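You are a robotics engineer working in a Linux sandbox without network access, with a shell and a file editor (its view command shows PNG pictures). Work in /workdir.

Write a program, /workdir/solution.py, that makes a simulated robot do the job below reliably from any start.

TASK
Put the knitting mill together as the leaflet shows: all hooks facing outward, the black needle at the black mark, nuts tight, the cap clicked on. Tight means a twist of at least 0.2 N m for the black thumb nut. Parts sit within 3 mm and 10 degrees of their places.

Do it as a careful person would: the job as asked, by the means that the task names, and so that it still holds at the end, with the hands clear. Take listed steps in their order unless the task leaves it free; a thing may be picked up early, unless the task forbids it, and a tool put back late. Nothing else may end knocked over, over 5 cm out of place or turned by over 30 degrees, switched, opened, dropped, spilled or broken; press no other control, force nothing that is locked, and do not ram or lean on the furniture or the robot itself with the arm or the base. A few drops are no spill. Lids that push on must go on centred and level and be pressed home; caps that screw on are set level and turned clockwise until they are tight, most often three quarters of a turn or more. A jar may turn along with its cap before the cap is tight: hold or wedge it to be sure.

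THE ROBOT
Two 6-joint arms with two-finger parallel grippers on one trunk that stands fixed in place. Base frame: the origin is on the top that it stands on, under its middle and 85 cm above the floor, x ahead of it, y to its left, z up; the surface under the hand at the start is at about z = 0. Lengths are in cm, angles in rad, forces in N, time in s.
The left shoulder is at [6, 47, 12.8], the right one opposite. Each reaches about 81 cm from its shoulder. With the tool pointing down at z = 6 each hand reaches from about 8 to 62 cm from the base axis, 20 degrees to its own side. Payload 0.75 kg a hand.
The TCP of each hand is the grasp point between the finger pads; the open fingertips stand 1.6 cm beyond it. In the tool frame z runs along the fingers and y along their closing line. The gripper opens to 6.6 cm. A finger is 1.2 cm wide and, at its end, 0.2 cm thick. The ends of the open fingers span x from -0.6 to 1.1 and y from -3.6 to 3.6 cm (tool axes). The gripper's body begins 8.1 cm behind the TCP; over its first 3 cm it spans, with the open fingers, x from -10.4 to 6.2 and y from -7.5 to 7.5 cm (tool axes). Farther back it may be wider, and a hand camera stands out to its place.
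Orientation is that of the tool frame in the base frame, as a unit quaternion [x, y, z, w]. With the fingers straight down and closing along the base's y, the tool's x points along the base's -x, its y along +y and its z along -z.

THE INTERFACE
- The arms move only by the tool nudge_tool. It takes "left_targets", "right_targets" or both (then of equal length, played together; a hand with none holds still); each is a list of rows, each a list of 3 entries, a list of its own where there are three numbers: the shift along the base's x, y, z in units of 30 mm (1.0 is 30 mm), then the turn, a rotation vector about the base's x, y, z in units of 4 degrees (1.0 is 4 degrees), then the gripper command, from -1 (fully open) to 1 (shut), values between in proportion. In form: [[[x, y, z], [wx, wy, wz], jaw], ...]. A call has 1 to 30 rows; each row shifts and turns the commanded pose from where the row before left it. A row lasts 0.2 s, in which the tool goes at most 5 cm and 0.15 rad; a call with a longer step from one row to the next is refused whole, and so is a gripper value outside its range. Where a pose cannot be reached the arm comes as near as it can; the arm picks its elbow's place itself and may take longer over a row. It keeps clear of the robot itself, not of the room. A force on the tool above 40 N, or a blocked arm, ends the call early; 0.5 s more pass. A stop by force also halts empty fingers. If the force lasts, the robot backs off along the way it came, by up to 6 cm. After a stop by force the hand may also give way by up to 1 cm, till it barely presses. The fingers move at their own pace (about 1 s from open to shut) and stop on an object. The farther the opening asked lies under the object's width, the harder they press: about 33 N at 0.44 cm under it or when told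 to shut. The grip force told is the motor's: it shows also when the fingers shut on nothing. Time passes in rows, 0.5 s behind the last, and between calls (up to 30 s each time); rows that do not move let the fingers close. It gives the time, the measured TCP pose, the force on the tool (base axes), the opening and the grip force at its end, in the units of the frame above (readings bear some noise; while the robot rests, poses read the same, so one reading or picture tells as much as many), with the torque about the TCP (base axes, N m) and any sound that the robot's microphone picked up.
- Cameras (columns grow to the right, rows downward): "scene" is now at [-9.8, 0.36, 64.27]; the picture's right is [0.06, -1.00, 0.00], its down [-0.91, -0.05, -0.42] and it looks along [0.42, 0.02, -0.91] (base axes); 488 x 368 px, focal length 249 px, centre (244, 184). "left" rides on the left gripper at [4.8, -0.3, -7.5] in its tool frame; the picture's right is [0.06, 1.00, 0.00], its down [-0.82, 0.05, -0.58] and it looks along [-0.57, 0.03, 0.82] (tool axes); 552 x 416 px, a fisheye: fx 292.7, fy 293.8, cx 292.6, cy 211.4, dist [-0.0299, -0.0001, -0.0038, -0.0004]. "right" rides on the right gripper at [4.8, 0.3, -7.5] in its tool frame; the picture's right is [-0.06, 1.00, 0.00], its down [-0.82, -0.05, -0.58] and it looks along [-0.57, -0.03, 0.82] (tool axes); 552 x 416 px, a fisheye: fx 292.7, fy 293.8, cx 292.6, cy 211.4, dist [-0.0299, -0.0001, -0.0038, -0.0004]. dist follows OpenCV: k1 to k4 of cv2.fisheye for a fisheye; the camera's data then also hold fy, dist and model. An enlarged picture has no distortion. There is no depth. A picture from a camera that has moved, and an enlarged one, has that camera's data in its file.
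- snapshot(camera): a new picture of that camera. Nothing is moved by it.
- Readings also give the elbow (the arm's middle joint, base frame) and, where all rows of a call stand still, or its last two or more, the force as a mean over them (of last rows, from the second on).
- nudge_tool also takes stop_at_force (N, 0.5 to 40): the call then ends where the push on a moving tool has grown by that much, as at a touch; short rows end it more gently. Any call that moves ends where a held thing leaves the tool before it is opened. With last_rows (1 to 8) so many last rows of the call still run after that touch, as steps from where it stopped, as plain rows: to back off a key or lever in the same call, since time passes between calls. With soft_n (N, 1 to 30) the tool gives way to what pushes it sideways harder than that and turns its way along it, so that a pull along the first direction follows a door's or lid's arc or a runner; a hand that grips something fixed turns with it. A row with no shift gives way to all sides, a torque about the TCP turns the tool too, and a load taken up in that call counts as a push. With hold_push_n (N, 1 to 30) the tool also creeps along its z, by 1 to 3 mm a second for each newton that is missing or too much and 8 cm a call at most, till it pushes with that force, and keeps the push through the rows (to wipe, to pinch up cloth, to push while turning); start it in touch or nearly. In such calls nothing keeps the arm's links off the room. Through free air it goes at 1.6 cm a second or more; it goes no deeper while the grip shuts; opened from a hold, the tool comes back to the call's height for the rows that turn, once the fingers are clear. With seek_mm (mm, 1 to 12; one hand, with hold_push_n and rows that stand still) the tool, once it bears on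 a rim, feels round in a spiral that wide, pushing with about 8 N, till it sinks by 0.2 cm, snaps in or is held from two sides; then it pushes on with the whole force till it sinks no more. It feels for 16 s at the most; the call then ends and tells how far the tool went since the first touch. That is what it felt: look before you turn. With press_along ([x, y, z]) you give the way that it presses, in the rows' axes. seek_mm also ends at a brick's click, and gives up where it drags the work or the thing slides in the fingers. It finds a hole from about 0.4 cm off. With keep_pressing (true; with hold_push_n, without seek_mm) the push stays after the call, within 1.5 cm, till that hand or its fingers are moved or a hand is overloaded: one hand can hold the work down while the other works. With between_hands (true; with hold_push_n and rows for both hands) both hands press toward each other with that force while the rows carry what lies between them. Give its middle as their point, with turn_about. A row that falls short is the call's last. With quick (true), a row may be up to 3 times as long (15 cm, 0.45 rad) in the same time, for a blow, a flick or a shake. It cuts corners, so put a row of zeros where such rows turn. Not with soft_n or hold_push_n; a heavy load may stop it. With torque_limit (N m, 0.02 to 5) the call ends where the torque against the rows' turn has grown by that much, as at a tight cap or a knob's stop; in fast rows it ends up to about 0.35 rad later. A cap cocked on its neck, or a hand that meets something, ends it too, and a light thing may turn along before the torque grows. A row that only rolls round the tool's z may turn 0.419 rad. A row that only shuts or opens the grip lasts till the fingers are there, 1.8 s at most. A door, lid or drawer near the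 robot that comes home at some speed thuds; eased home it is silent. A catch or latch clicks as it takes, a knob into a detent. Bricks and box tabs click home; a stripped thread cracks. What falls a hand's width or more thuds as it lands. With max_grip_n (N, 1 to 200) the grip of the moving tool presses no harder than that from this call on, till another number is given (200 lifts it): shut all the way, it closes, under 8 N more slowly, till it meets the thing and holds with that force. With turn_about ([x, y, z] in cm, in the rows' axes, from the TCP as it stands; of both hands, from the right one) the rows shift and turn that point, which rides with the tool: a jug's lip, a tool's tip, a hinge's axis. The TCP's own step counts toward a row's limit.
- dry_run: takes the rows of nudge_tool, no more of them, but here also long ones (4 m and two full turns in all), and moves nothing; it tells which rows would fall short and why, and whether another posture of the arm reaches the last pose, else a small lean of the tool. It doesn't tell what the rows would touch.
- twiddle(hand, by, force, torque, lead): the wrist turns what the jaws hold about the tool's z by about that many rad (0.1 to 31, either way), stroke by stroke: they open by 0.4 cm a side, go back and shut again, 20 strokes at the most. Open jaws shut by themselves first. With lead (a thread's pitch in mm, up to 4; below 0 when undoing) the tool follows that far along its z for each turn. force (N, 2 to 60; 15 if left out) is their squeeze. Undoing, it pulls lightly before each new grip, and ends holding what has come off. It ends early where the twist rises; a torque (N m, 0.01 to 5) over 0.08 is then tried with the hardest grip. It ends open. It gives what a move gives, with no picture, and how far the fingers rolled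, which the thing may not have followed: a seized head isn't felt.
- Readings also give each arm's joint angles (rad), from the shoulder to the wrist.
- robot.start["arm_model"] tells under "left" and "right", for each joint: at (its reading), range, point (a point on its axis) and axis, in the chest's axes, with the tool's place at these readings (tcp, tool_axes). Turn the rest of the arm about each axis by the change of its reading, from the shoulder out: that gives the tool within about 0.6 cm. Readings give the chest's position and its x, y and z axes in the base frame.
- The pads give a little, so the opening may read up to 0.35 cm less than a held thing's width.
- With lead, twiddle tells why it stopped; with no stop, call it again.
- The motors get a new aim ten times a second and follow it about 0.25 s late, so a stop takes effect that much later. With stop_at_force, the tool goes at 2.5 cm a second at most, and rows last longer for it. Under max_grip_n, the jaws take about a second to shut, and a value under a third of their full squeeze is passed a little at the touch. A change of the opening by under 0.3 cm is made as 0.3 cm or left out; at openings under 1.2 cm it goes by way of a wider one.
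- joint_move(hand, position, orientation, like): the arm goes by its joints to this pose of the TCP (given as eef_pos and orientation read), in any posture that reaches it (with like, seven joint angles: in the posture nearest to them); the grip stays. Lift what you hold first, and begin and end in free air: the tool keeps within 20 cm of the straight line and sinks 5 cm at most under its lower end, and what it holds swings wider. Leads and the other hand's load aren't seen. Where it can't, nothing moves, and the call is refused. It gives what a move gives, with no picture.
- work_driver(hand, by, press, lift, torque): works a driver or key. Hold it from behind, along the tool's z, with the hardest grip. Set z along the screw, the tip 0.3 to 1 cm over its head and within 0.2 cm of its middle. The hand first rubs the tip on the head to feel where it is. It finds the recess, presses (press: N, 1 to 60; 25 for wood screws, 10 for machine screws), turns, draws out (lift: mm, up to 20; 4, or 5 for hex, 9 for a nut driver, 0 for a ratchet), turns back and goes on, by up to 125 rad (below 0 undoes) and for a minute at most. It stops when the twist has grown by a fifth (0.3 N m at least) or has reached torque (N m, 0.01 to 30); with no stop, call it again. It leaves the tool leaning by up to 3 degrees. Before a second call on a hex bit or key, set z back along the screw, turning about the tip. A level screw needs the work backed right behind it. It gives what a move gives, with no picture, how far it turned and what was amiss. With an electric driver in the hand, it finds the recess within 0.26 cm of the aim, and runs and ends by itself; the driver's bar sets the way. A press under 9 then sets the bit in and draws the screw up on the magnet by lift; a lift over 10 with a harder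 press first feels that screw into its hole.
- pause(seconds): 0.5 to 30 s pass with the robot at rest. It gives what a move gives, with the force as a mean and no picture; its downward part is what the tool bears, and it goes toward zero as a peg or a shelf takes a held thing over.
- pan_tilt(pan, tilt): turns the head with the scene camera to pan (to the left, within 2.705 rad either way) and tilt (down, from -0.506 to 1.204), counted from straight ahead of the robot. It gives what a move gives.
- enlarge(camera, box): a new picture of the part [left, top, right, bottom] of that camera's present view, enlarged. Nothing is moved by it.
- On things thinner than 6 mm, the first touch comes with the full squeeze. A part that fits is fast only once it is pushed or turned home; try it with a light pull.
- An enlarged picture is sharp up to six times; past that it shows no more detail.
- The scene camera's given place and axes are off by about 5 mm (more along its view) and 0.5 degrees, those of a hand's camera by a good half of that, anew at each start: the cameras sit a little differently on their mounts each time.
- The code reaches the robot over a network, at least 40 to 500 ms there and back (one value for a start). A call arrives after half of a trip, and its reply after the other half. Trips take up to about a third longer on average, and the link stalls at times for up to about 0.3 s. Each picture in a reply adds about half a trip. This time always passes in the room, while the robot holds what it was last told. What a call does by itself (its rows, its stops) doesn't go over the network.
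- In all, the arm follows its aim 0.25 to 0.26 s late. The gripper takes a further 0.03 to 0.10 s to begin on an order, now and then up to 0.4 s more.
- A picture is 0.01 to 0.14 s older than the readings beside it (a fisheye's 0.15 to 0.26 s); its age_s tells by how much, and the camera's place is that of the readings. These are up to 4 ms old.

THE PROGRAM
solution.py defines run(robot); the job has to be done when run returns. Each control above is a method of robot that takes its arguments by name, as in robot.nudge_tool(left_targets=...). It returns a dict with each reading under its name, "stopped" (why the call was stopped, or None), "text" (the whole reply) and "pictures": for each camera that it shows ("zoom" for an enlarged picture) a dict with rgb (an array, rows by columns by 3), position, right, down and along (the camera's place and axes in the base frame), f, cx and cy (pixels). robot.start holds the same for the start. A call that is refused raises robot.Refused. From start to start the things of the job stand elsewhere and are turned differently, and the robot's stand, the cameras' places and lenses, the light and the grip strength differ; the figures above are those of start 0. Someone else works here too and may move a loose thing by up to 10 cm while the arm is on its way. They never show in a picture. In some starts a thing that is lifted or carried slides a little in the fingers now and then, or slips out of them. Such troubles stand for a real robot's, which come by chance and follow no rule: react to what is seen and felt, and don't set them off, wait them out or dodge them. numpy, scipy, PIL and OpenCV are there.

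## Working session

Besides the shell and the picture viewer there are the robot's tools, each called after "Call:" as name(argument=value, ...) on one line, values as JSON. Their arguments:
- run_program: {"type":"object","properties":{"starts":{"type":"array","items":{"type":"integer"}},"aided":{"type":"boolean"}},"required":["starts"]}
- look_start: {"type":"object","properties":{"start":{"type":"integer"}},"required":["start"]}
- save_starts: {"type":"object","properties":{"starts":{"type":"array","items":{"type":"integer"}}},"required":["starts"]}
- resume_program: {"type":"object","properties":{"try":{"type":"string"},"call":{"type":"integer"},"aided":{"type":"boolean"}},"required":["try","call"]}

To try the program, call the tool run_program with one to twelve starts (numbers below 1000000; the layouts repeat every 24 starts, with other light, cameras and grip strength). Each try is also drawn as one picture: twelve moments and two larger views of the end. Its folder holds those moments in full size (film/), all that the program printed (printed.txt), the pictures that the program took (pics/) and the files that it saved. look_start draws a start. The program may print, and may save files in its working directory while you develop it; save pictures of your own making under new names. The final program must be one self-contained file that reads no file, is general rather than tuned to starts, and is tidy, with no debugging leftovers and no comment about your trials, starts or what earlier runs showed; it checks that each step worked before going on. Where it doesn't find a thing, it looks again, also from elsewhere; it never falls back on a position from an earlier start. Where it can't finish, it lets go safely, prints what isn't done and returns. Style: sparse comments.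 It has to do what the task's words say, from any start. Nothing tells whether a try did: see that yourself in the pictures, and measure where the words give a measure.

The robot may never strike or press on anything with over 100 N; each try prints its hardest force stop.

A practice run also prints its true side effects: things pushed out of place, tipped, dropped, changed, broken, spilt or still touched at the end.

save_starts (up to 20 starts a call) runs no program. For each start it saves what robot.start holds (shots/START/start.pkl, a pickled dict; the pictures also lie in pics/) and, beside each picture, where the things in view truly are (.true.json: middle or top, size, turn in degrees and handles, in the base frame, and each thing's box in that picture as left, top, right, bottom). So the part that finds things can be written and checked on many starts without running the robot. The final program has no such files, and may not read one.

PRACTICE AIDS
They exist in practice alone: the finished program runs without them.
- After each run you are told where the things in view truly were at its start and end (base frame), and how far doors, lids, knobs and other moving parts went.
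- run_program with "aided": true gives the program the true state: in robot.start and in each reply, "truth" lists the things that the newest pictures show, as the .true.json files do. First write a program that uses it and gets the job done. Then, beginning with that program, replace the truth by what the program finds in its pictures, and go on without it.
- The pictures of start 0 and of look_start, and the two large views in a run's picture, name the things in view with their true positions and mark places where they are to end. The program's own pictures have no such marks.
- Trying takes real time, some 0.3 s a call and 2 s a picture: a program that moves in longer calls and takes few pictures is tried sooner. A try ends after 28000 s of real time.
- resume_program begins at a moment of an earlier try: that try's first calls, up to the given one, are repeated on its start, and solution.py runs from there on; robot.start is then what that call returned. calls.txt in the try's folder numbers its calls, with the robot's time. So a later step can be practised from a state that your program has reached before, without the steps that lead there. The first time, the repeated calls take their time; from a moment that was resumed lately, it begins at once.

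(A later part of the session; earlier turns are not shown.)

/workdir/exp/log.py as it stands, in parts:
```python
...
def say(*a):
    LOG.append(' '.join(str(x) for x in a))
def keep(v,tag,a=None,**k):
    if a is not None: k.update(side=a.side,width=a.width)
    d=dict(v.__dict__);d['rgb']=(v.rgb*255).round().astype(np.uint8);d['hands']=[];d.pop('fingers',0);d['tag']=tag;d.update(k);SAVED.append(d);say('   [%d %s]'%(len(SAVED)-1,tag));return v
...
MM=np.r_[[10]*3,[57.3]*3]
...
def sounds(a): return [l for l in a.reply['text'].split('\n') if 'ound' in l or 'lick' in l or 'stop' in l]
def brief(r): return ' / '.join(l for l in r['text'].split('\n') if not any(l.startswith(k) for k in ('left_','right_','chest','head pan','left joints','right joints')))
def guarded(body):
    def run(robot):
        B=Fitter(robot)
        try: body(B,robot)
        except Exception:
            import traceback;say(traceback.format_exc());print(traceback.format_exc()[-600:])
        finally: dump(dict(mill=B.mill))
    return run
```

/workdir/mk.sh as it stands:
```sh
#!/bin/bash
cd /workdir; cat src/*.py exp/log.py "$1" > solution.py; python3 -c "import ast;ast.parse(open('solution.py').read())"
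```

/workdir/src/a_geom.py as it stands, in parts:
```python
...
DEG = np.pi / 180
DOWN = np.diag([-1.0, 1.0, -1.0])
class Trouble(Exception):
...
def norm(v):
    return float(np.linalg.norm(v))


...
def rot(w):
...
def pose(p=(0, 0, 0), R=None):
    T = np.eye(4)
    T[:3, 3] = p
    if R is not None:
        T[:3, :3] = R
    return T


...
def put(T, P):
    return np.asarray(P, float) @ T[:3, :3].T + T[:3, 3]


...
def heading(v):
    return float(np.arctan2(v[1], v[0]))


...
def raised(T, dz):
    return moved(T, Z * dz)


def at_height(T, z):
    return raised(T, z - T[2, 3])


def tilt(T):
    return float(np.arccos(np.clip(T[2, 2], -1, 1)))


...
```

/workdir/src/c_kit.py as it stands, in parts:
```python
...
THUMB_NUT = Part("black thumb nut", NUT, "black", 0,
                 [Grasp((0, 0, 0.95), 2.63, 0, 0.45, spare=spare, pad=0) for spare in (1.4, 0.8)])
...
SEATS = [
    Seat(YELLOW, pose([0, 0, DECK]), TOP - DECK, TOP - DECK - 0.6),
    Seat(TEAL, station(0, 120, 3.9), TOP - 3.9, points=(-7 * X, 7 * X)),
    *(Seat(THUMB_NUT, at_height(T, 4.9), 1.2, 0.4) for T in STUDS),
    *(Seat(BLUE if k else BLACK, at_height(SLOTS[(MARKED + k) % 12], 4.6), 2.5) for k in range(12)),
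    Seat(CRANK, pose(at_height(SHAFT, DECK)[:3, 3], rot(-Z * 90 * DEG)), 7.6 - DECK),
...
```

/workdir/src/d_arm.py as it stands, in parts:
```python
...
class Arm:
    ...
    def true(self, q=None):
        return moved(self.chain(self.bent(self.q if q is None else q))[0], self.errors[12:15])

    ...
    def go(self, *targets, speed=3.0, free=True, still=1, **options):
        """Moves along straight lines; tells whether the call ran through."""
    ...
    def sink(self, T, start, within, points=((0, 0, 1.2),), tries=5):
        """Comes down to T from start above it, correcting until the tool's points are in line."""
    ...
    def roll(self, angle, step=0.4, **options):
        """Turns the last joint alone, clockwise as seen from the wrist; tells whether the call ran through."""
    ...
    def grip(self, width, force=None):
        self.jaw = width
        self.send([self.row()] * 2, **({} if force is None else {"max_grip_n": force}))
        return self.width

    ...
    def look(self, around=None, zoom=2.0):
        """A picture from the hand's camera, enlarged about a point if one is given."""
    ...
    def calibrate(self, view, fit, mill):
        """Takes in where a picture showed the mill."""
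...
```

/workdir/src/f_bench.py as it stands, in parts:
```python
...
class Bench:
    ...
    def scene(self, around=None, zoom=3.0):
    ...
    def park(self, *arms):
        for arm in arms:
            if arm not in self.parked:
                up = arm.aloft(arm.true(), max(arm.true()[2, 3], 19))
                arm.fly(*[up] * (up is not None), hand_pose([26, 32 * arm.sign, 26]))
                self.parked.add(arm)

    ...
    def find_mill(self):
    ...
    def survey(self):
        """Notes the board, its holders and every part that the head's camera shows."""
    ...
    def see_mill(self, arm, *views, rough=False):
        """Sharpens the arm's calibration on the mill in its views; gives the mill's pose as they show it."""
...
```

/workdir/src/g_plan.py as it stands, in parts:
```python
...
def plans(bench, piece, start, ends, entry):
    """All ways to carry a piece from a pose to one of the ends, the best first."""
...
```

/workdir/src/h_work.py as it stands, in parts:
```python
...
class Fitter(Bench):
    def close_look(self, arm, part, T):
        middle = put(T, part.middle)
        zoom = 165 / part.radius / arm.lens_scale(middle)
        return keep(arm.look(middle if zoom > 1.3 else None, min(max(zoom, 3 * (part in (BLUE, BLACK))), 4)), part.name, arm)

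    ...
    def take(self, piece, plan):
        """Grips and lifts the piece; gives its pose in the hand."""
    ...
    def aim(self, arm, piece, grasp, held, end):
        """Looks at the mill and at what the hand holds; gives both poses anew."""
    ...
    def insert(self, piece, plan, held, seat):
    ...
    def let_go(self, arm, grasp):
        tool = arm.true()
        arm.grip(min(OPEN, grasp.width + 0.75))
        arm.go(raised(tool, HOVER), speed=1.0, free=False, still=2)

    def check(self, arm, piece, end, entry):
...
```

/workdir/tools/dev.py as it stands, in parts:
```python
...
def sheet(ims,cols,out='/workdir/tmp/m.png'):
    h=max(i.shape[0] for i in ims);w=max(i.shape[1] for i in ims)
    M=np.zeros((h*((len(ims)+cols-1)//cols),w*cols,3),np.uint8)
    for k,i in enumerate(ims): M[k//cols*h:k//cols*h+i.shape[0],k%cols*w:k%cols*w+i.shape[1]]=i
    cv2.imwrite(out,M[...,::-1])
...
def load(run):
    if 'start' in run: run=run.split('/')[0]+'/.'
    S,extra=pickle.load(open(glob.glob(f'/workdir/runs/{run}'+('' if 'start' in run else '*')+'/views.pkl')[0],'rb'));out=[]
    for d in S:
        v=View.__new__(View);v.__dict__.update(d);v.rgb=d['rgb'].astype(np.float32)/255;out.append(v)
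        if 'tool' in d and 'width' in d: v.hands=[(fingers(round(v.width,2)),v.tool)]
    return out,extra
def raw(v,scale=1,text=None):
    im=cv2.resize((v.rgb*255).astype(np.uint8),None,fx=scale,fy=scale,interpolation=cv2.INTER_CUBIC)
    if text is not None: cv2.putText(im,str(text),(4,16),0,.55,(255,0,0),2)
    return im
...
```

```bash
cd /workdir && awk '/== black/{f=1} f' runs/018_start5/log.txt | grep -v "sink\|\[.* wide\]" | cut -c1-200 | head -42; python3 - <<'E'
exec(open('/workdir/tools/dev.py').read())
ims=[]
for r in ('018_start0','018_start5'):
    V,e=load(r)
    N=[(i,v) for i,v in enumerate(V) if v.tag in('nut','black thumb nut')]
    for i,v in N[1:5]+N[-3:-1]: ims.append(raw(v,.6,f'{r[-1]} {i} {v.tag}'))
sheet(ims,4)
E
```

```text
== black thumb nut 12 left cost 0.04 t 154.0 yaws [-80, -80]
   [25 black thumb nut]
  inspect 0.65 0.23 [-1.5 -1.3  1.3  0.3 -0.1 -0. ]
  at grasp [ 0.1  0.  -0.5 -0.   0.  -0.3]
  width 2.54 [ 0.3  0.3 -0.9 -0.   0.  -0.3]
   [27 black thumb nut]
   mill 0.62 n 233 [-0.8  0.3  0.1  0.1  0.4 -0. ]
  in hand 0.60 0.25 [ 0.9  1.2  0.9  0.   0.8 -1.5] width 2.54
   [29 black thumb nut]
   mill 0.61 n 211 [-0.7  0.3  0.  -0.1  0.4 -0.1]
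  in hand 0.57 0.29 [ 0.  -0.  -0.   0.   0.2 -0.7] width 2.54
   lower 1.00 [-0.1  0.9 11.1 -0.  -0.1 -0.1] [-1.1, -0.9, 5.0] []
   lower 0.60 [ 0.2  0.3  9.9 -0.1 -0.1 -0.1] [-0.6, -1.2, 14.9] []
   lower 0.40 [ 0.5 -0.3  9.7 -0.4 -0.1 -0.1] [0.1, -3.6, 16.3] []
     grip t 235.4 q6 -0.096 lag -0.004 [ 0.72 -0.43  9.53] tilt 1.5 [0.2, -0.7, 13.7] [0.4, 0.12, -0.01] 2.58 14.0 []
     roll t 238.7 q6 -1.591 lag -0.009 [-0.31 -2.15  6.01] tilt 1.8 [-0.3, 0.4, 1.5] [-0.4, -0.23, -0.01] 2.58 11.9 []
     roll t 241.5 q6 -2.852 lag -0.007 [-1.82 -0.84  5.55] tilt 1.7 [-0.1, 0.6, 0.3] [-0.44, -0.2, 0.0] 2.58 13.0 []
     open t 242.7 q6 -2.850 lag -0.009 [-2.05  0.69  5.39] tilt 1.3 [0.8, -0.1, 3.2] [-0.38, -0.06, 0.05] 3.98 0.0 []
     back t 246.8 q6 2.791 lag 0.000 [-2.31  3.83  2.86] tilt 0.8 [0.6, -1.5, 4.8] [0.37, 0.13, -0.02] 3.98 0.1 []
   mill 0.68 n 166 [-0.3 -0.6 -0.3  0.  -0.1 -0.1]
   [31 black thumb nut]
   [32 nut]
     centred t 252.3 q6 2.796 lag -0.008 [0.29 0.48 6.69] tilt 0.1 [-0.1, -1.8, 5.0] [0.39, 0.1, 0.0] 3.98 0.0 []
     grip t 256.6 q6 2.796 lag -0.008 [-0.51  0.08  5.21] tilt 0.2 [0.2, -2.0, 12.2] [0.47, 0.08, 0.0] 2.59 10.2 []
     roll t 259.8 q6 1.302 lag -0.014 [ 0.11 -0.57  4.36] tilt 0.5 [-0.3, -0.8, 6.0] [0.21, 0.06, 0.02] 2.59 9.5 []
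     roll t 263.0 q6 -0.202 lag -0.010 [-0.39 -1.24  4.05] tilt 0.6 [-0.9, 0.4, 6.5] [-0.04, -0.07, 0.01] 2.59 9.9 []
     roll t 266.3 q6 -1.700 lag -0.012 [-1.06 -1.06  3.56] tilt 0.3 [-2.5, 7.0, 5.1] [-0.26, -0.13, 0.04] 2.59 10.0 []
     roll t 270.1 q6 -2.845 lag -0.017 [-0.67 -0.32  3.21] tilt 0.2 [-2.1, 8.4, 6.0] [-0.28, -0.19, 0.05] 2.59 9.6 []
     open t 272.2 q6 -2.843 lag -0.018 [-0.55 -0.06  3.08] tilt 0.2 [0.9, -1.9, 1.8] [0.07, 0.11, 0.0] 3.98 0.1 []
     back t 276.2 q6 2.789 lag -0.007 [-0.75  0.97 -0.5 ] tilt 0.1 [-2.9, 9.5, -0.2] [-0.29, -0.21, -0.04] 3.98 0.1 []
   mill 0.67 n 178 [-0.1 -0.4 -0.3 -0.  -0.1 -0.1]
   [34 black thumb nut]
   [35 nut]
     centred t 284.2 q6 2.789 lag -0.009 [-0.37 -0.15  1.58] tilt 0.1 [-3.0, 10.2, 1.3] [0.33, 0.19, -0.03] 3.98 0.2 []
     grip t 288.3 q6 2.792 lag -0.013 [-0.66 -1.63  0.48] tilt 0.3 [0.9, -5.3, 10.3] [0.37, 0.19, -0.03] 2.59 10.1 []
     roll t 291.5 q6 1.301 lag -0.021 [-1.14 -0.68 -0.16] tilt 0.2 [-0.5, -1.3, 9.0] [0.25, 0.14, 0.08] 2.59 9.6 []
     roll t 294.8 q6 -0.212 lag -0.009 [-0.61 -0.08 -0.4 ] tilt 0.2 [-2.2, 5.5, 3.8] [-0.1, -0.18, 0.01] 2.59 9.5 []
     roll t 298.0 q6 -1.698 lag -0.022 [ 0.2  -0.8  -0.75] tilt 0.2 [0.7, -1.5, 4.1] [0.2, 0.16, 0.05] 2.59 9.4 []
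     roll t 300.6 q6 -2.854 lag -0.018 [ 0.01 -1.28 -0.79] tilt 0.3 [-0.9, 3.2, 2.4] [-0.33, -0.09, 0.03] 2.59 10.2 []
     open t 301.9 q6 -2.854 lag -0.018 [-0.12 -0.89 -0.85] tilt 0.2 [-1.8, 3.3, 1.6] [-0.34, -0.13, -0.01] 3.98 0.0 []
     back t 305.9 q6 2.798 lag -0.016 [-0.09 -0.32 -1.9 ] tilt 0.2 [0.6, -0.1, 3.9] [0.36, 0.14, -0.02] 3.98 0.1 []
   mill 0.68 n 181 [-0.  -0.5 -0.1 -0.1 -0.1 -0.1]
```

View /workdir/tmp/m.png

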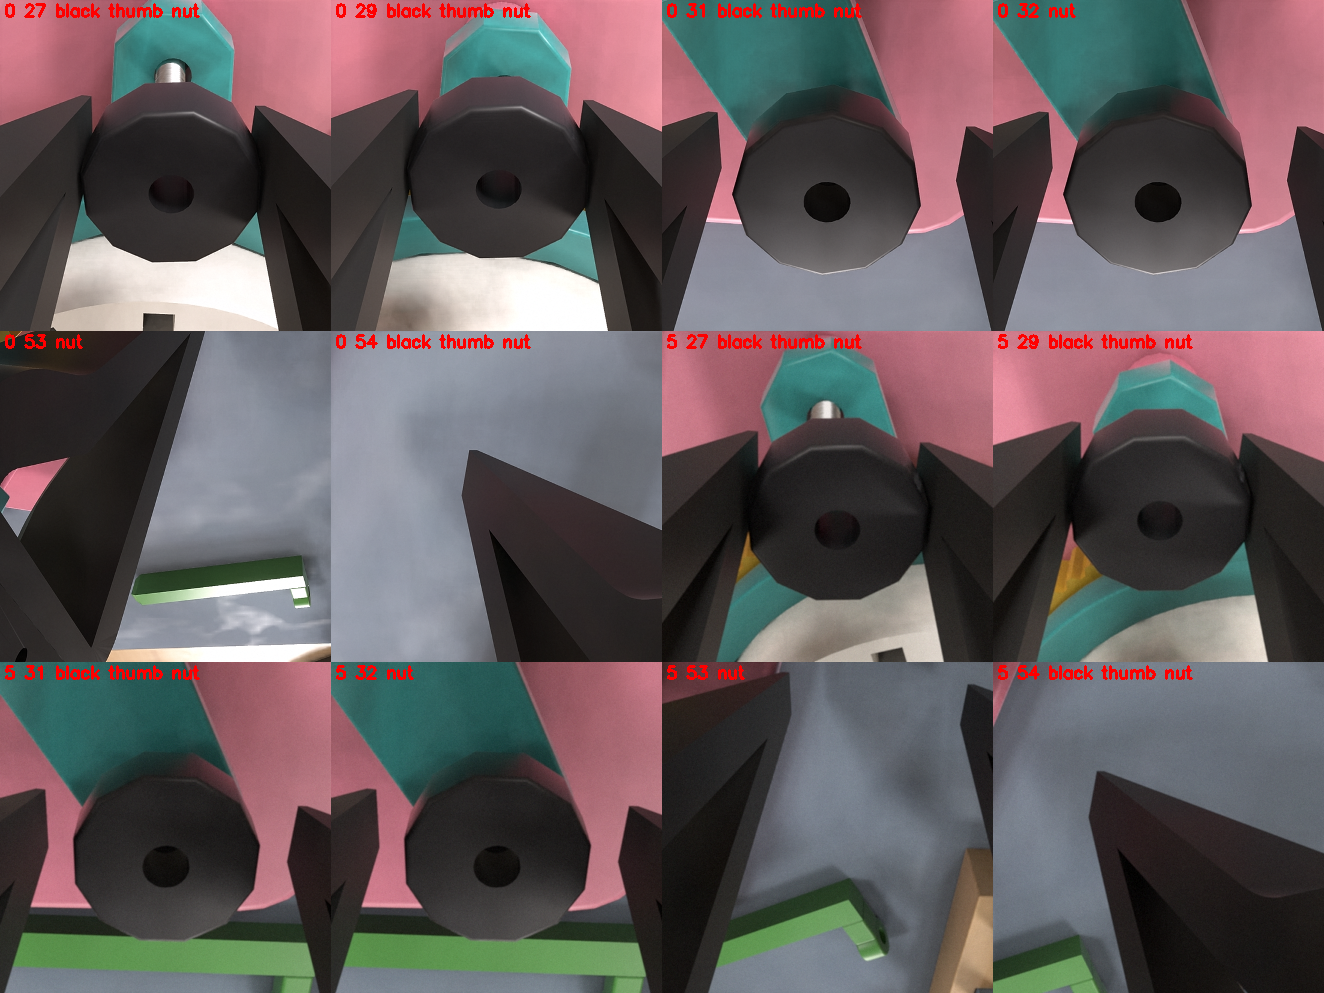

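```bash
cd /workdir && python3 - <<'E'
p='exp/log.py';s=open(p).read()
s=s.replace("def guarded(body):",'''TRUTH={}
class Spy:
    def __init__(s,r): s.r=r;s.n=0;s.t=0
    def __getattr__(s,k):
        f=getattr(s.r,k)
        if k in('start','Refused'): return f
        def g(**a):
            r=f(**a);s.n+=1;s.t=r.get('t',s.t)
            if r.get('truth'):
                TRUTH['now']=r['truth']
            return r
        return g
def truth(name,near=None):
    L=TRUTH.get('now',[]);L=L.get('things',[]) if isinstance(L,dict) else L
    L=[t for t in L if name in t['name']]
    if near is not None: L=sorted(L,key=lambda t:norm(np.array(t['centre'][:2])-near[:2]))[:1]
    return [{k:v for k,v in t.items() if k not in('box',)} for t in L]
def guarded(body):''')
s=s.replace("        B=Fitter(robot)","        robot=Spy(robot);B=Fitter(robot)")
open(p,'w').write(s)
E
cat > exp/e19.py <<'E'
def body(B,robot):
    B.find_mill();B.survey()
    for a in B.arms: B.calibrate(a)
    for seat in SEATS[:4]:
        end=B.mill@seat.T
        piece=min((p for p in B.pieces if p.part is seat.part and p.seat is None),key=lambda p:norm(p.middle-end[:3,3]))
        P=plans(B,piece,piece.T,[(end,0)],seat.entry);plan=P[0];arm=plan.arm
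        say('==',seat.part.name,len(P),arm.side,'cost %.2f'%plan.cost,'t',arm.reply['t'],'yaws',[round(heading(-(T@plan.grasp.T)[:3,0])/DEG) for T in (plan.start,plan.end)])
        held=B.take(piece,plan);say('   TRUTH',truth('nut'))
        held,end,above=B.insert(piece,plan,held,seat)
        if seat.part is THUMB_NUT:
            def st(tag): say('    ',tag,'t',arm.reply['t'],'q6 %.3f lag %.3f'%(arm.q[5],arm.aim[5]-arm.q[5]),(put(arm.true(),1.5*Z)-end[:3,3])*10,'tilt %.1f'%(180-tilt(arm.true())/DEG),arm.reply[arm.side+'_wrist_force'],arm.reply[arm.side+'_torque'],arm.width,arm.reply[arm.side+'_grasp_force'],sounds(arm))
            tight=False
            for stroke in range(7):
                arm.grip(0,20);st('grip')
                if arm.width<2: raise Trouble('no nut')
                while not tight:
                    room_=2.85-arm.q[5]*arm.spin
                    if room_<.1: break
                    ok=arm.roll(min(room_,2.9),.15,torque_limit=.15);st('roll')
                    if not ok:
                        arm.grip(0,200);st('hard')
                        for k in range(6):
                            ok=arm.roll(.03,.01);st('fine')
                            if abs(arm.reply[arm.side+'_torque'][2])>.35: tight=True;break
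                        if not tight: arm.grip(0,20)
                arm.grip(4.2);st('open')
                arm.go(at_height(arm.true(),9.3),speed=1,free=False)
                if not tight: arm.roll(-2.8*1-arm.q[5]*arm.spin);st('back')
                mill=B.see_mill(arm,keep(arm.look(),'wide',arm));say('   TRUTH',truth('nut',end[:3,3]),truth('teal'))
                B.close_look(arm,piece.part,end)
                if mill is None: raise Trouble('no mill')
                if tight: break
                end=mill@seat.T
                goal=pose(at_height(end,7.3)[:3,3],rot(Z*heading(-arm.true()[:3,0]))@DOWN)
                arm.sink(raised(goal,.4),.8,.06,tries=3);arm.go(goal,speed=.5,still=2);st('centred')
            arm.go(at_height(arm.true(),11),speed=1,free=False)
        else: B.let_go(arm,plan.grasp)
        piece.seat=seat;piece.holder=None
        B.check(arm,piece,end,seat.entry)
        B.see_mill(arm,keep(arm.look(),'wide',arm))
    for a in B.arms: say(a.side,'offset',a.lag[:6]*MM,(a.lag[6:]*1e3).round(1))
    B.park(*B.arms);B.scene();B.scene(B.mill[:3,3]+4*Z,4)
run=guarded(body)
E
./mk.sh exp/e19.py
```

```text
(no output)
```

Call:
run_program(starts=[0,5], aided=true)

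```text
start 0: the program ran to its end; ended at 653 s after 323 calls; force stops 0; side effects: none; picture: runs/019_start0/film.png
truly, at the start (base frame, cm): yellow gear ring middle [32.4, 31.1, 1.4], turned -71.0 degrees; teal clamp ring middle [24.8, -24.0, 1.4], turned -50.0 degrees; black hook needle middle [11.0, 21.4, 4.5], turned -180.0 degrees; blue hook needle middle [11.0, 17.8, 4.5], turned -180.0 degrees; blue hook needle middle [11.0, 14.2, 4.5], turned -180.0 degrees; blue hook needle middle [11.0, -14.2, 4.5], turned -180.0 degrees; blue hook needle middle [11.0, -17.8, 4.5], turned -180.0 degrees; blue hook needle middle [11.0, -21.4, 4.5], turned -180.0 degrees; blue hook needle middle [11.0, -25.0, 4.5], turned -180.0 degrees; blue hook needle middle [11.0, -28.6, 4.5], turned -180.0 degrees; blue hook needle middle [11.0, -32.2, 4.5], turned -180.0 degrees; blue hook needle middle [11.0, 32.2, 4.5], turned -180.0 degrees; blue hook needle middle [11.0, 28.6, 4.5], turned -180.0 degrees; blue hook needle middle [11.0, 25.0, 4.5], turned -180.0 degrees; white crank wheel middle [10.9, -2.8, 4.2], turned -90.0 degrees; green yarn guide middle [19.4, 24.0, 1.5], turned -78.0 degrees
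truly, at the end (base frame, cm): yellow gear ring middle [23.9, 0.2, 3.0], turned -70.0 degrees; teal clamp ring middle [23.9, 0.2, 4.4], turned -61.0 degrees; black hook needle middle [11.0, 21.4, 4.5], turned 180.0 degrees; blue hook needle middle [11.0, 17.8, 4.5], turned 180.0 degrees; blue hook needle middle [11.0, 14.2, 4.5], turned 180.0 degrees; blue hook needle middle [11.0, -14.2, 4.5], turned 180.0 degrees; blue hook needle middle [11.0, -17.8, 4.5], turned 180.0 degrees; blue hook needle middle [11.0, -21.4, 4.5], turned 180.0 degrees; blue hook needle middle [11.0, -25.0, 4.5], turned 180.0 degrees; blue hook needle middle [11.0, -28.6, 4.5], turned 180.0 degrees; blue hook needle middle [11.0, -32.2, 4.5], turned 180.0 degrees; blue hook needle middle [11.0, 32.2, 4.5], turned 180.0 degrees; blue hook needle middle [11.0, 28.6, 4.5], turned 180.0 degrees; blue hook needle middle [11.0, 25.0, 4.5], turned 180.0 degrees; white crank wheel middle [10.9, -2.8, 4.2], turned -90.0 degrees; green yarn guide middle [19.4, 24.0, 1.5], turned -79.0 degrees

start 5: the program ran to its end; ended at 631 s after 331 calls; force stops 0; side effects: none; picture: runs/019_start5/film.png
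truly, at the start (base frame, cm): yellow gear ring middle [26.3, 34.4, 1.6], turned 64.0 degrees; teal clamp ring middle [24.8, -24.0, 1.4], turned -50.0 degrees; black hook needle middle [11.0, 21.4, 4.5], turned 180.0 degrees; blue hook needle middle [11.0, 17.8, 4.5], turned 180.0 degrees; blue hook needle middle [11.0, 14.2, 4.5], turned 180.0 degrees; blue hook needle middle [11.0, -14.2, 4.5], turned 180.0 degrees; blue hook needle middle [11.0, -17.8, 4.5], turned 180.0 degrees; blue hook needle middle [11.0, -21.4, 4.5], turned 180.0 degrees; blue hook needle middle [11.0, -25.0, 4.5], turned 180.0 degrees; blue hook needle middle [11.0, -28.6, 4.5], turned 180.0 degrees; blue hook needle middle [11.0, -32.2, 4.5], turned 180.0 degrees; blue hook needle middle [11.0, 32.2, 4.5], turned 180.0 degrees; blue hook needle middle [11.0, 28.6, 4.5], turned 180.0 degrees; blue hook needle middle [11.0, 25.0, 4.5], turned 180.0 degrees; white crank wheel middle [10.9, -2.8, 4.2], turned -90.0 degrees; green yarn guide middle [19.3, 14.8, 1.5], turned -91.0 degrees
truly, at the end (base frame, cm): yellow gear ring middle [23.9, -0.1, 3.0], turned -35.0 degrees; teal clamp ring middle [24.0, -0.1, 4.4], turned -60.0 degrees; black hook needle middle [11.1, 21.4, 4.5], turned 180.0 degrees; blue hook needle middle [11.1, 17.8, 4.5], turned 180.0 degrees; blue hook needle middle [11.1, 14.2, 4.5], turned 180.0 degrees; blue hook needle middle [11.0, -14.2, 4.5], turned 180.0 degrees; blue hook needle middle [11.0, -17.8, 4.5], turned 180.0 degrees; blue hook needle middle [11.0, -21.4, 4.5], turned 180.0 degrees; blue hook needle middle [11.0, -25.0, 4.5], turned 180.0 degrees; blue hook needle middle [11.0, -28.6, 4.5], turned 180.0 degrees; blue hook needle middle [11.0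, -32.2, 4.5], turned 180.0 degrees; blue hook needle middle [11.1, 32.2, 4.5], turned 180.0 degrees; blue hook needle middle [11.1, 28.6, 4.5], turned 180.0 degrees; blue hook needle middle [11.1, 25.0, 4.5], turned 180.0 degrees; white crank wheel middle [10.9, -2.8, 4.2], turned -90.0 degrees; green yarn guide middle [19.3, 14.7, 1.5], turned -92.0 degrees
```

```bash
cd /workdir; awk '/== black/{f=1} f' runs/019_start0/log.txt | grep -v "sink\|\[.* wide\]\|\[.* nut\]\|open t\|back t" | sed "s/'name': //g; s/'centre': //g" | cut -c1-230 | head -120
```

```text
== black thumb nut 12 left cost 0.07 t 160.2 yaws [-80, -60]
  inspect 0.63 0.22 [-0.4  0.3  1.   0.8 -0.1  0. ]
  at grasp [ 0.2  0.4 -0.1  0.2 -0.1  0.3]
  width 2.53 [ 0.3  0.  -0.6 -0.  -0.1  0.3]
   TRUTH []
   mill 0.63 n 228 [-0.3  0.9  0.1 -0.   0.4  0. ]
  in hand 0.63 0.34 [ 0.5  0.9  0.3  0.   1.2 -2.3] width 2.53
   mill 0.63 n 208 [-0.1  0.3  0.4 -0.   0.2  0. ]
  in hand 0.64 0.35 [ 0.   0.  -0.   0.   0.3 -0.6] width 2.53
   lower 1.00 [ 0.7  0.5 12.4 -0.3 -0.1 -0.1] [0.9, -1.2, 6.1] []
   lower 0.60 [ 0.7 -0.4  8.9 -0.4 -0.2 -0.1] [1.2, -1.3, 6.0] []
   lower 0.40 [ 0.9 -0.6  6.9 -0.5 -0.2 -0.1] [0.9, -2.6, 5.4] []
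   lower 0.10 [ 0.8 -0.6  3.7 -0.5 -0.2 -0.2] [2.6, -2.9, 9.2] []
     grip t 246.1 q6 0.218 lag -0.005 [-0.26 -0.29  7.72] tilt 2.1 [3.2, -3.1, 8.8] [0.23, 0.06, -0.04] 2.56 20.8 []
     roll t 254.4 q6 -2.681 lag -0.006 [ 0.61 -1.25  6.95] tilt 2.2 [1.5, -1.4, 6.4] [0.0, 0.05, 0.07] 2.56 19.8 []
     roll t 256.0 q6 -2.847 lag -0.009 [ 0.59 -1.37  7.02] tilt 2.3 [1.1, -0.1, 4.2] [-0.23, -0.03, 0.09] 2.56 20.8 []
   mill 0.72 n 280 [ 0.1  0.1 -0.3 -0.1 -0.2  0. ]
   TRUTH [] [{'teal clamp ring', [23.9, 0.1, 4.4], 'size': [22.2, 13.8, 1.0], 'yaw': -60.0, 'tilt': 0, 'foot_top_z': [3.9, 4.9]}]
     centred t 269.5 q6 2.787 lag -0.013 [0.22 0.07 9.41] tilt 0.2 [-0.2, -0.3, 5.0] [0.3, 0.16, 0.02] 4.15 0.0 []
     grip t 271.2 q6 2.790 lag -0.016 [-0.13 -0.34  8.62] tilt 0.0 [-0.1, 0.3, 5.2] [-0.17, 0.16, -0.02] 2.56 19.3 []
     roll t 276.3 q6 -0.112 lag -0.014 [-0.19 -0.62  8.4 ] tilt 0.3 [-2.6, 0.4, 3.3] [-0.07, -0.26, 0.04] 2.56 19.1 []
     roll t 281.3 q6 -2.841 lag -0.022 [-0.14 -0.03  7.77] tilt 0.1 [1.1, -3.6, 4.4] [0.33, -0.13, -0.04] 2.56 19.4 []
   mill 0.72 n 268 [ 0.1  0.2 -0.2 -0.1 -0.2  0. ]
   TRUTH [] [{'teal clamp ring', [23.9, 0.1, 4.4], 'size': [22.2, 13.8, 1.0], 'yaw': -60.0, 'tilt': 0, 'foot_top_z': [3.9, 4.9]}]
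     centred t 293.3 q6 2.789 lag -0.019 [0.6 0.  9.7] tilt 0.3 [1.3, -2.7, 5.1] [0.3, 0.08, 0.01] 4.17 0.1 []
     grip t 295.0 q6 2.789 lag -0.019 [0.06 0.12 9.32] tilt 0.2 [-1.5, 3.5, 4.6] [-0.2, -0.24, 0.07] 2.56 19.4 []
     roll t 300.1 q6 -0.105 lag -0.025 [ 0.45 -1.07  8.64] tilt 0.5 [-0.3, 0.6, 3.7] [-0.26, -0.29, 0.11] 2.56 19.1 []
     roll t 305.0 q6 -2.850 lag -0.025 [-0.23  0.12  8.11] tilt 0.3 [-0.3, -4.5, 6.3] [0.33, -0.11, -0.01] 2.56 19.6 []
   mill 0.71 n 246 [ 0.4  0.3 -0.1 -0.1 -0.1  0. ]
   TRUTH [] [{'teal clamp ring', [23.9, 0.1, 4.4], 'size': [22.2, 13.8, 1.0], 'yaw': -60.0, 'tilt': 0, 'foot_top_z': [3.9, 4.9]}]
     centred t 316.8 q6 2.801 lag -0.025 [-0.02  0.48  8.28] tilt 0.3 [1.3, -3.3, 5.9] [0.31, 0.13, 0.04] 4.17 0.2 []
     grip t 318.7 q6 2.796 lag -0.019 [-0.34 -0.01  7.14] tilt 0.2 [1.9, -2.8, 7.8] [0.31, 0.04, -0.05] 2.58 18.3 []
     roll t 324.6 q6 -0.096 lag -0.027 [-0.17 -1.16  6.92] tilt 0.3 [-1.2, 1.8, 0.0] [-0.34, -0.21, 0.12] 2.58 18.6 []
     roll t 329.5 q6 -2.850 lag -0.027 [-0.58  0.31  6.48] tilt 0.3 [0.1, -4.1, 4.8] [0.16, -0.03, -0.01] 2.58 18.6 []
   mill 0.71 n 258 [-0.   0.6 -0.3 -0.1 -0.1 -0. ]
   TRUTH [] [{'teal clamp ring', [23.9, 0.1, 4.4], 'size': [22.2, 13.8, 1.0], 'yaw': -60.0, 'tilt': 0, 'foot_top_z': [3.9, 4.9]}]
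     centred t 341.5 q6 2.793 lag -0.021 [0.18 0.28 9.67] tilt 0.2 [1.0, -1.9, 5.6] [0.25, 0.18, 0.01] 4.19 0.0 []
     grip t 343.2 q6 2.794 lag -0.022 [-0.15  0.58  8.48] tilt 0.0 [-0.3, -0.6, 8.7] [0.35, -0.05, 0.0] 2.61 18.1 []
     roll t 348.3 q6 -0.102 lag -0.027 [ 0.25 -1.31  7.81] tilt 0.5 [-2.2, 3.3, -0.8] [-0.47, -0.01, 0.06] 2.61 17.6 []
     roll t 353.2 q6 -2.852 lag -0.025 [-0.68  0.96  7.11] tilt 0.3 [-2.7, 2.3, 4.7] [-0.02, -0.22, 0.01] 2.61 17.5 []
   mill 0.72 n 258 [-0.2  0.5 -0.  -0.1 -0.1 -0.1]
   TRUTH [] [{'teal clamp ring', [23.9, 0.2, 4.4], 'size': [22.2, 13.8, 1.0], 'yaw': -60.0, 'tilt': 0, 'foot_top_z': [3.9, 4.9]}]
     centred t 365.0 q6 2.796 lag -0.016 [ 0.19 -0.33  8.81] tilt 0.0 [2.1, -1.0, 4.5] [0.31, 0.06, -0.06] 4.21 0.0 []
     grip t 366.9 q6 2.796 lag -0.016 [ 0.15 -0.56  7.59] tilt 0.1 [0.6, 0.3, 3.4] [-0.27, -0.02, -0.01] 2.59 17.9 []
     roll t 373.7 q6 -0.098 lag -0.023 [-0.12  0.23  7.32] tilt 0.0 [0.3, 2.0, 3.9] [-0.09, -0.14, 0.07] 2.59 17.6 []
     roll t 378.6 q6 -2.845 lag -0.028 [ 0.14 -0.32  6.9 ] tilt 0.1 [1.2, 2.8, 2.5] [-0.28, -0.11, 0.08] 2.59 17.7 []
   mill 0.70 n 255 [-0.5  0.9 -0.1 -0.1 -0.  -0.1]
   TRUTH [] [{'teal clamp ring', [23.9, 0.2, 4.4], 'size': [22.2, 13.8, 1.0], 'yaw': -60.0, 'tilt': 0, 'foot_top_z': [3.9, 4.9]}]
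     centred t 391.7 q6 2.793 lag -0.024 [-0.1   0.12  9.74] tilt 0.1 [-0.3, -2.1, 5.5] [0.34, 0.04, -0.01] 4.2 0.0 []
     grip t 393.4 q6 2.792 lag -0.024 [0.38 0.79 7.67] tilt 0.1 [0.1, -0.3, 6.9] [0.23, 0.03, -0.02] 2.56 19.3 []
     roll t 398.9 q6 -0.103 lag -0.028 [ 0.52 -1.25  7.38] tilt 0.5 [-0.3, -0.2, 1.6] [-0.39, -0.18, 0.07] 2.56 19.0 []
     roll t 403.9 q6 -2.854 lag -0.024 [-0.5   0.93  6.84] tilt 0.5 [-0.3, 0.3, 6.4] [0.21, -0.09, -0.02] 2.56 19.2 []
   mill 0.72 n 256 [-0.4  1.  -0.3 -0.1 -0.1 -0.1]
   TRUTH [] [{'teal clamp ring', [23.9, 0.2, 4.4], 'size': [22.2, 13.8, 1.0], 'yaw': -60.0, 'tilt': 0, 'foot_top_z': [3.9, 4.9]}]
     centred t 415.8 q6 2.809 lag -0.018 [ 0.24 -0.08  9.57] tilt 0.3 [1.0, -1.7, 5.7] [0.28, 0.2, 0.03] 4.17 0.0 []
  check 0.58 0.33 [ 0.2 -0.3  0.7 -2.5 -0.9  2.4]
   mill 0.70 n 293 [-0.5  1.1 -0.  -0.1 -0.  -0.1]
== black thumb nut 6 right cost 0.55 t 214.0 yaws [80, 60]
  inspect 0.65 0.28 [-1.8  1.1  1.9 -0.8 -0.3 -0.1]
  at grasp [-0.8  0.5 -0.   0.  -0.  -0.1]
  width 2.55 [-1.1  0.5 -0.7  0.1 -0.2 -0.1]
   TRUTH []
   mill 0.71 n 200 [-1.2  2.2 -0.7 -0.5 -0.1 -0.4]
  in hand 0.57 0.25 [-0.6  0.1  0.7  0.4  0.5  2.1] width 2.55
   mill 0.69 n 186 [-1.5  2.2 -0.8 -0.5 -0.  -0.4]
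  in hand 0.62 0.30 [-0.1 -0.   0.2  0.4  0.6  0.9] width 2.55
   lower 1.00 [ 0.2  0.4 10.5  0.4 -0.1 -0. ] [-1.8, -2.1, 1.8] []
   lower 0.60 [ 0.4  0.3  8.1  0.1 -0.3 -0.1] [2.1, 0.8, 5.2] []
   lower 0.40 [ 0.4  0.3  6.2  0.3 -0.2 -0.1] [0.9, 2.3, 5.2] []
   lower 0.10 [ 0.3  0.4  4.5  0.3 -0.1 -0.1] [1.0, 2.8, 11.6] []
     grip t 463.9 q6 0.056 lag -0.009 [1.05 1.37 7.98] tilt 1.5 [1.4, 5.0, 12.8] [-0.39, 0.12, 0.0] 2.56 20.5 []
     roll t 470.8 q6 2.849 lag -0.008 [ 0.37 -0.27  7.16] tilt 1.3 [0.1, -1.3, 9.9] [-0.27, 0.28, 0.04] 2.56 20.5 []
   mill 0.53 n 182 [-0.8  2.7 -0.1  0.3 -0.2 -0. ]
   TRUTH [] [{'teal clamp ring', [23.9, 0.3, 4.4], 'size': [22.2, 13.8, 1.0], 'yaw': -60.0, 'tilt': 0, 'foot_top_z': [3.9, 4.9]}]
     centred t 483.2 q6 -2.816 lag 0.008 [ 0.32 -0.1  10.05] tilt 0.0 [2.3, 1.3, 5.3] [-0.22, 0.1, 0.05] 4.17 0.1 []
     grip t 485.1 q6 -2.812 lag 0.005 [-0.44  0.05  9.02] tilt 0.2 [1.3, 1.8, 7.1] [-0.28, 0.04, -0.03] 2.61 17.7 []
     roll t 490.6 q6 0.087 lag 0.006 [-0.32  0.3   8.45] tilt 0.2 [2.0, 3.3, 7.1] [-0.21, 0.03, 0.07] 2.59 17.6 []
     roll t 495.6 q6 2.848 lag 0.008 [-0.17  0.13  7.88] tilt 0.1 [1.7, 0.7, 5.5] [-0.19, -0.08, 0.06] 2.59 17.9 []
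   mill 0.59 n 199 [-0.3  2.7 -0.4  0.2 -0.3 -0.1]
   TRUTH [] [{'teal clamp ring', [23.9, 0.3, 4.4], 'size': [22.2, 13.8, 1.0], 'yaw': -60.0, 'tilt': 0, 'foot_top_z': [3.9, 4.9]}]
     centred t 507.8 q6 -2.796 lag -0.002 [ 0.05  0.22 10.15] tilt 0.3 [1.0, 1.3, 5.6] [-0.29, 0.09, -0.01] 4.2 0.3 []
     grip t 509.5 q6 -2.801 lag 0.003 [-1.41 -0.83  7.12] tilt 0.5 [-3.6, -2.9, 3.6] [0.07, 0.01, 0.01] 2.59 17.7 []
     roll t 514.6 q6 0.099 lag 0.003 [0.29 0.98 6.78] tilt 0.2 [-1.6, -0.4, 2.6] [0.37, -0.07, 0.03] 2.59 17.8 []
     roll t 519.5 q6 2.843 lag 0.010 [-0.87 -1.38  6.12] tilt 0.5 [-0.8, -0.4, 3.3] [-0.02, 0.17, 0.05] 2.59 17.8 []
   mill 0.58 n 188 [-0.2  1.9 -0.2  0.2 -0.2 -0.1]
   TRUTH [] [{'teal clamp ring', [23.9, 0.3, 4.4], 'size': [22.2, 13.8, 1.0], 'yaw': -60.0, 'tilt': 0, 'foot_top_z': [3.9, 4.9]}]
     centred t 533.0 q6 -2.794 lag 0.009 [0.31 0.13 8.51] tilt 0.1 [0.2, -3.0, 2.2] [0.19, -0.11, 0.02] 4.2 0.0 []
     grip t 534.8 q6 -2.794 lag 0.009 [-0.91  0.12  7.24] tilt 0.2 [3.5, 6.9, 8.0] [-0.28, 0.22, -0.01] 2.56 18.3 []
     roll t 541.1 q6 0.105 lag 0.010 [-0.21  0.84  6.87] tilt 0.3 [0.7, 2.6, 4.3] [-0.09, 0.02, 0.02] 2.56 17.5 []
     roll t 546.0 q6 2.848 lag 0.012 [-0.49  0.03  6.31] tilt 0.2 [-2.4, -4.1, 1.1] [0.21, -0.2, -0.01] 2.56 18.4 []
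   mill 0.60 n 196 [-0.1  1.3 -0.3  0.1 -0.2 -0.1]
   TRUTH [] [{'teal clamp ring', [23.9, 0.2, 4.4], 'size': [22.2, 13.8, 1.0], 'yaw': -61.0, 'tilt': 0, 'foot_top_z': [3.9, 4.9]}]
     centred t 559.6 q6 -2.794 lag 0.009 [ 0.48 -0.22 10.39] tilt 0.2 [-0.2, 1.8, 5.3] [-0.3, 0.05, 0.09] 4.17 0.2 []
     grip t 561.3 q6 -2.794 lag 0.009 [-0.66  0.23  8.25] tilt 0.2 [-2.1, 0.4, 4.7] [-0.18, -0.12, -0.05] 2.56 20.0 []
     roll t 567.2 q6 0.106 lag 0.008 [-0.31  0.58  7.88] tilt 0.1 [-1.4, -0.6, 3.0] [0.31, -0.2, -0.02] 2.56 19.6 []
     roll t 572.9 q6 2.841 lag 0.017 [-0.67  0.12  7.27] tilt 0.2 [1.4, 1.9, 4.7] [-0.15, -0.16, 0.06] 2.55 19.0 []
   mill 0.58 n 189 [ 0.1  0.7 -0.4  0.1 -0.2 -0.2]
   TRUTH [] [{'teal clamp ring', [23.9, 0.2, 4.4], 'size': [22.2, 13.8, 1.0], 'yaw': -61.0, 'tilt': 0, 'foot_top_z': [3.9, 4.9]}]
     centred t 585.2 q6 -2.796 lag 0.009 [ 0.1  -0.05  9.96] tilt 0.0 [1.1, 2.5, 4.3] [-0.26, 0.04, 0.07] 4.15 0.1 []
     grip t 586.9 q6 -2.798 lag 0.011 [-0.37  0.55  8.77] tilt 0.4 [-4.5, -5.3, 2.7] [0.29, -0.23, 0.03] 2.56 19.0 []
     roll t 593.6 q6 0.103 lag 0.010 [-0.56  0.35  7.99] tilt 0.3 [-2.5, -1.0, 2.2] [0.28, -0.15, 0.02] 2.56 19.8 []
     roll t 598.5 q6 2.846 lag 0.014 [-0.46  0.45  7.73] tilt 0.1 [-3.5, -5.6, 0.0] [0.3, -0.23, 0.03] 2.56 18.9 []
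   mill 0.57 n 187 [ 0.2  0.5 -0.   0.1 -0.1 -0.2]
   TRUTH [] [{'teal clamp ring', [23.9, 0.2, 4.4], 'size': [22.2, 13.8, 1.0], 'yaw': -61.0, 'tilt': 0, 'foot_top_z': [3.9, 4.9]}]
     centred t 610.8 q6 -2.810 lag 0.018 [ 0.26 -0.07  9.02] tilt 0.2 [1.5, 2.8, 4.9] [-0.27, 0.08, 0.02] 4.17 0.2 []
     grip t 612.7 q6 -2.806 lag 0.015 [-0.7   0.25  6.81] tilt 0.2 [0.4, 3.6, 5.9] [-0.26, 0.02, 0.0] 2.56 18.8 []
     roll t 621.8 q6 0.086 lag 0.023 [-0.53  0.29  6.3 ] tilt 0.1 [2.6, 6.0, 6.2] [-0.11, 0.15, 0.06] 2.56 18.2 []
     roll t 626.7 q6 2.849 lag 0.024 [-0.52  0.02  5.77] tilt 0.2 [0.9, 2.7, 3.6] [-0.19, -0.11, 0.1] 2.56 18.5 []
   mill 0.55 n 180 [ 0.  -0.  -0.   0.1 -0.1 -0.1]
   TRUTH [] [{'teal clamp ring', [23.9, 0.2, 4.4], 'size': [22.2, 13.8, 1.0], 'yaw': -61.0, 'tilt': 0, 'foot_top_z': [3.9, 4.9]}]
     centred t 639.0 q6 -2.799 lag 0.008 [0.18 0.3  8.98] tilt 0.1 [0.9, 1.9, 4.6] [-0.21, 0.23, -0.05] 4.17 0.1 []
  check 0.43 0.19 [-0.6 -0.1 -0.4  1.9 -0.  -0.5]
   mill 0.57 n 213 [ 0.2 -0.2 -0.3  0.  -0.1 -0.2]
left offset [ 2.25 -0.54 -4.23 -0.44  0.64 -0.08] [ 0.  -2.9 -1.1  2.7 -2.9  0.   2.4 17.   4.4  2.   2.8  3.7  0.  -0.3 -1.7  0.   0.   0.   0.2  0.7  5.4 -3.1 -4.4 -4.1]
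right offset [ 0.72 -1.59 -5.19 -0.03  0.93  0.12] [ 0.  -1.5 -2.   1.1 -0.   0.   2.3 14.3  6.1  1.9  2.7  3.1  0.   0.  -0.4  0.   0.   0.  -2.  -6.1  4.5 -1.5 -2.   8.3]
   [67 scene]
   [68 scene]
```

```bash
cd /workdir && python3 - <<'E'
exec(open('/workdir/tools/dev.py').read())
ims=[]
V,e=load('019_start0')
N=[(i,v) for i,v in enumerate(V) if v.tag in('nut','black thumb nut')]
print([i for i,v in N])
for i,v in N[:12]: ims.append(raw(v,.6,f'{i}'))
sheet(ims,4)
E
```

```text
[25, 27, 29, 31, 33, 35, 37, 39, 41, 43, 44, 46, 48, 50, 52, 54, 56, 58, 60, 62, 64, 65]
```

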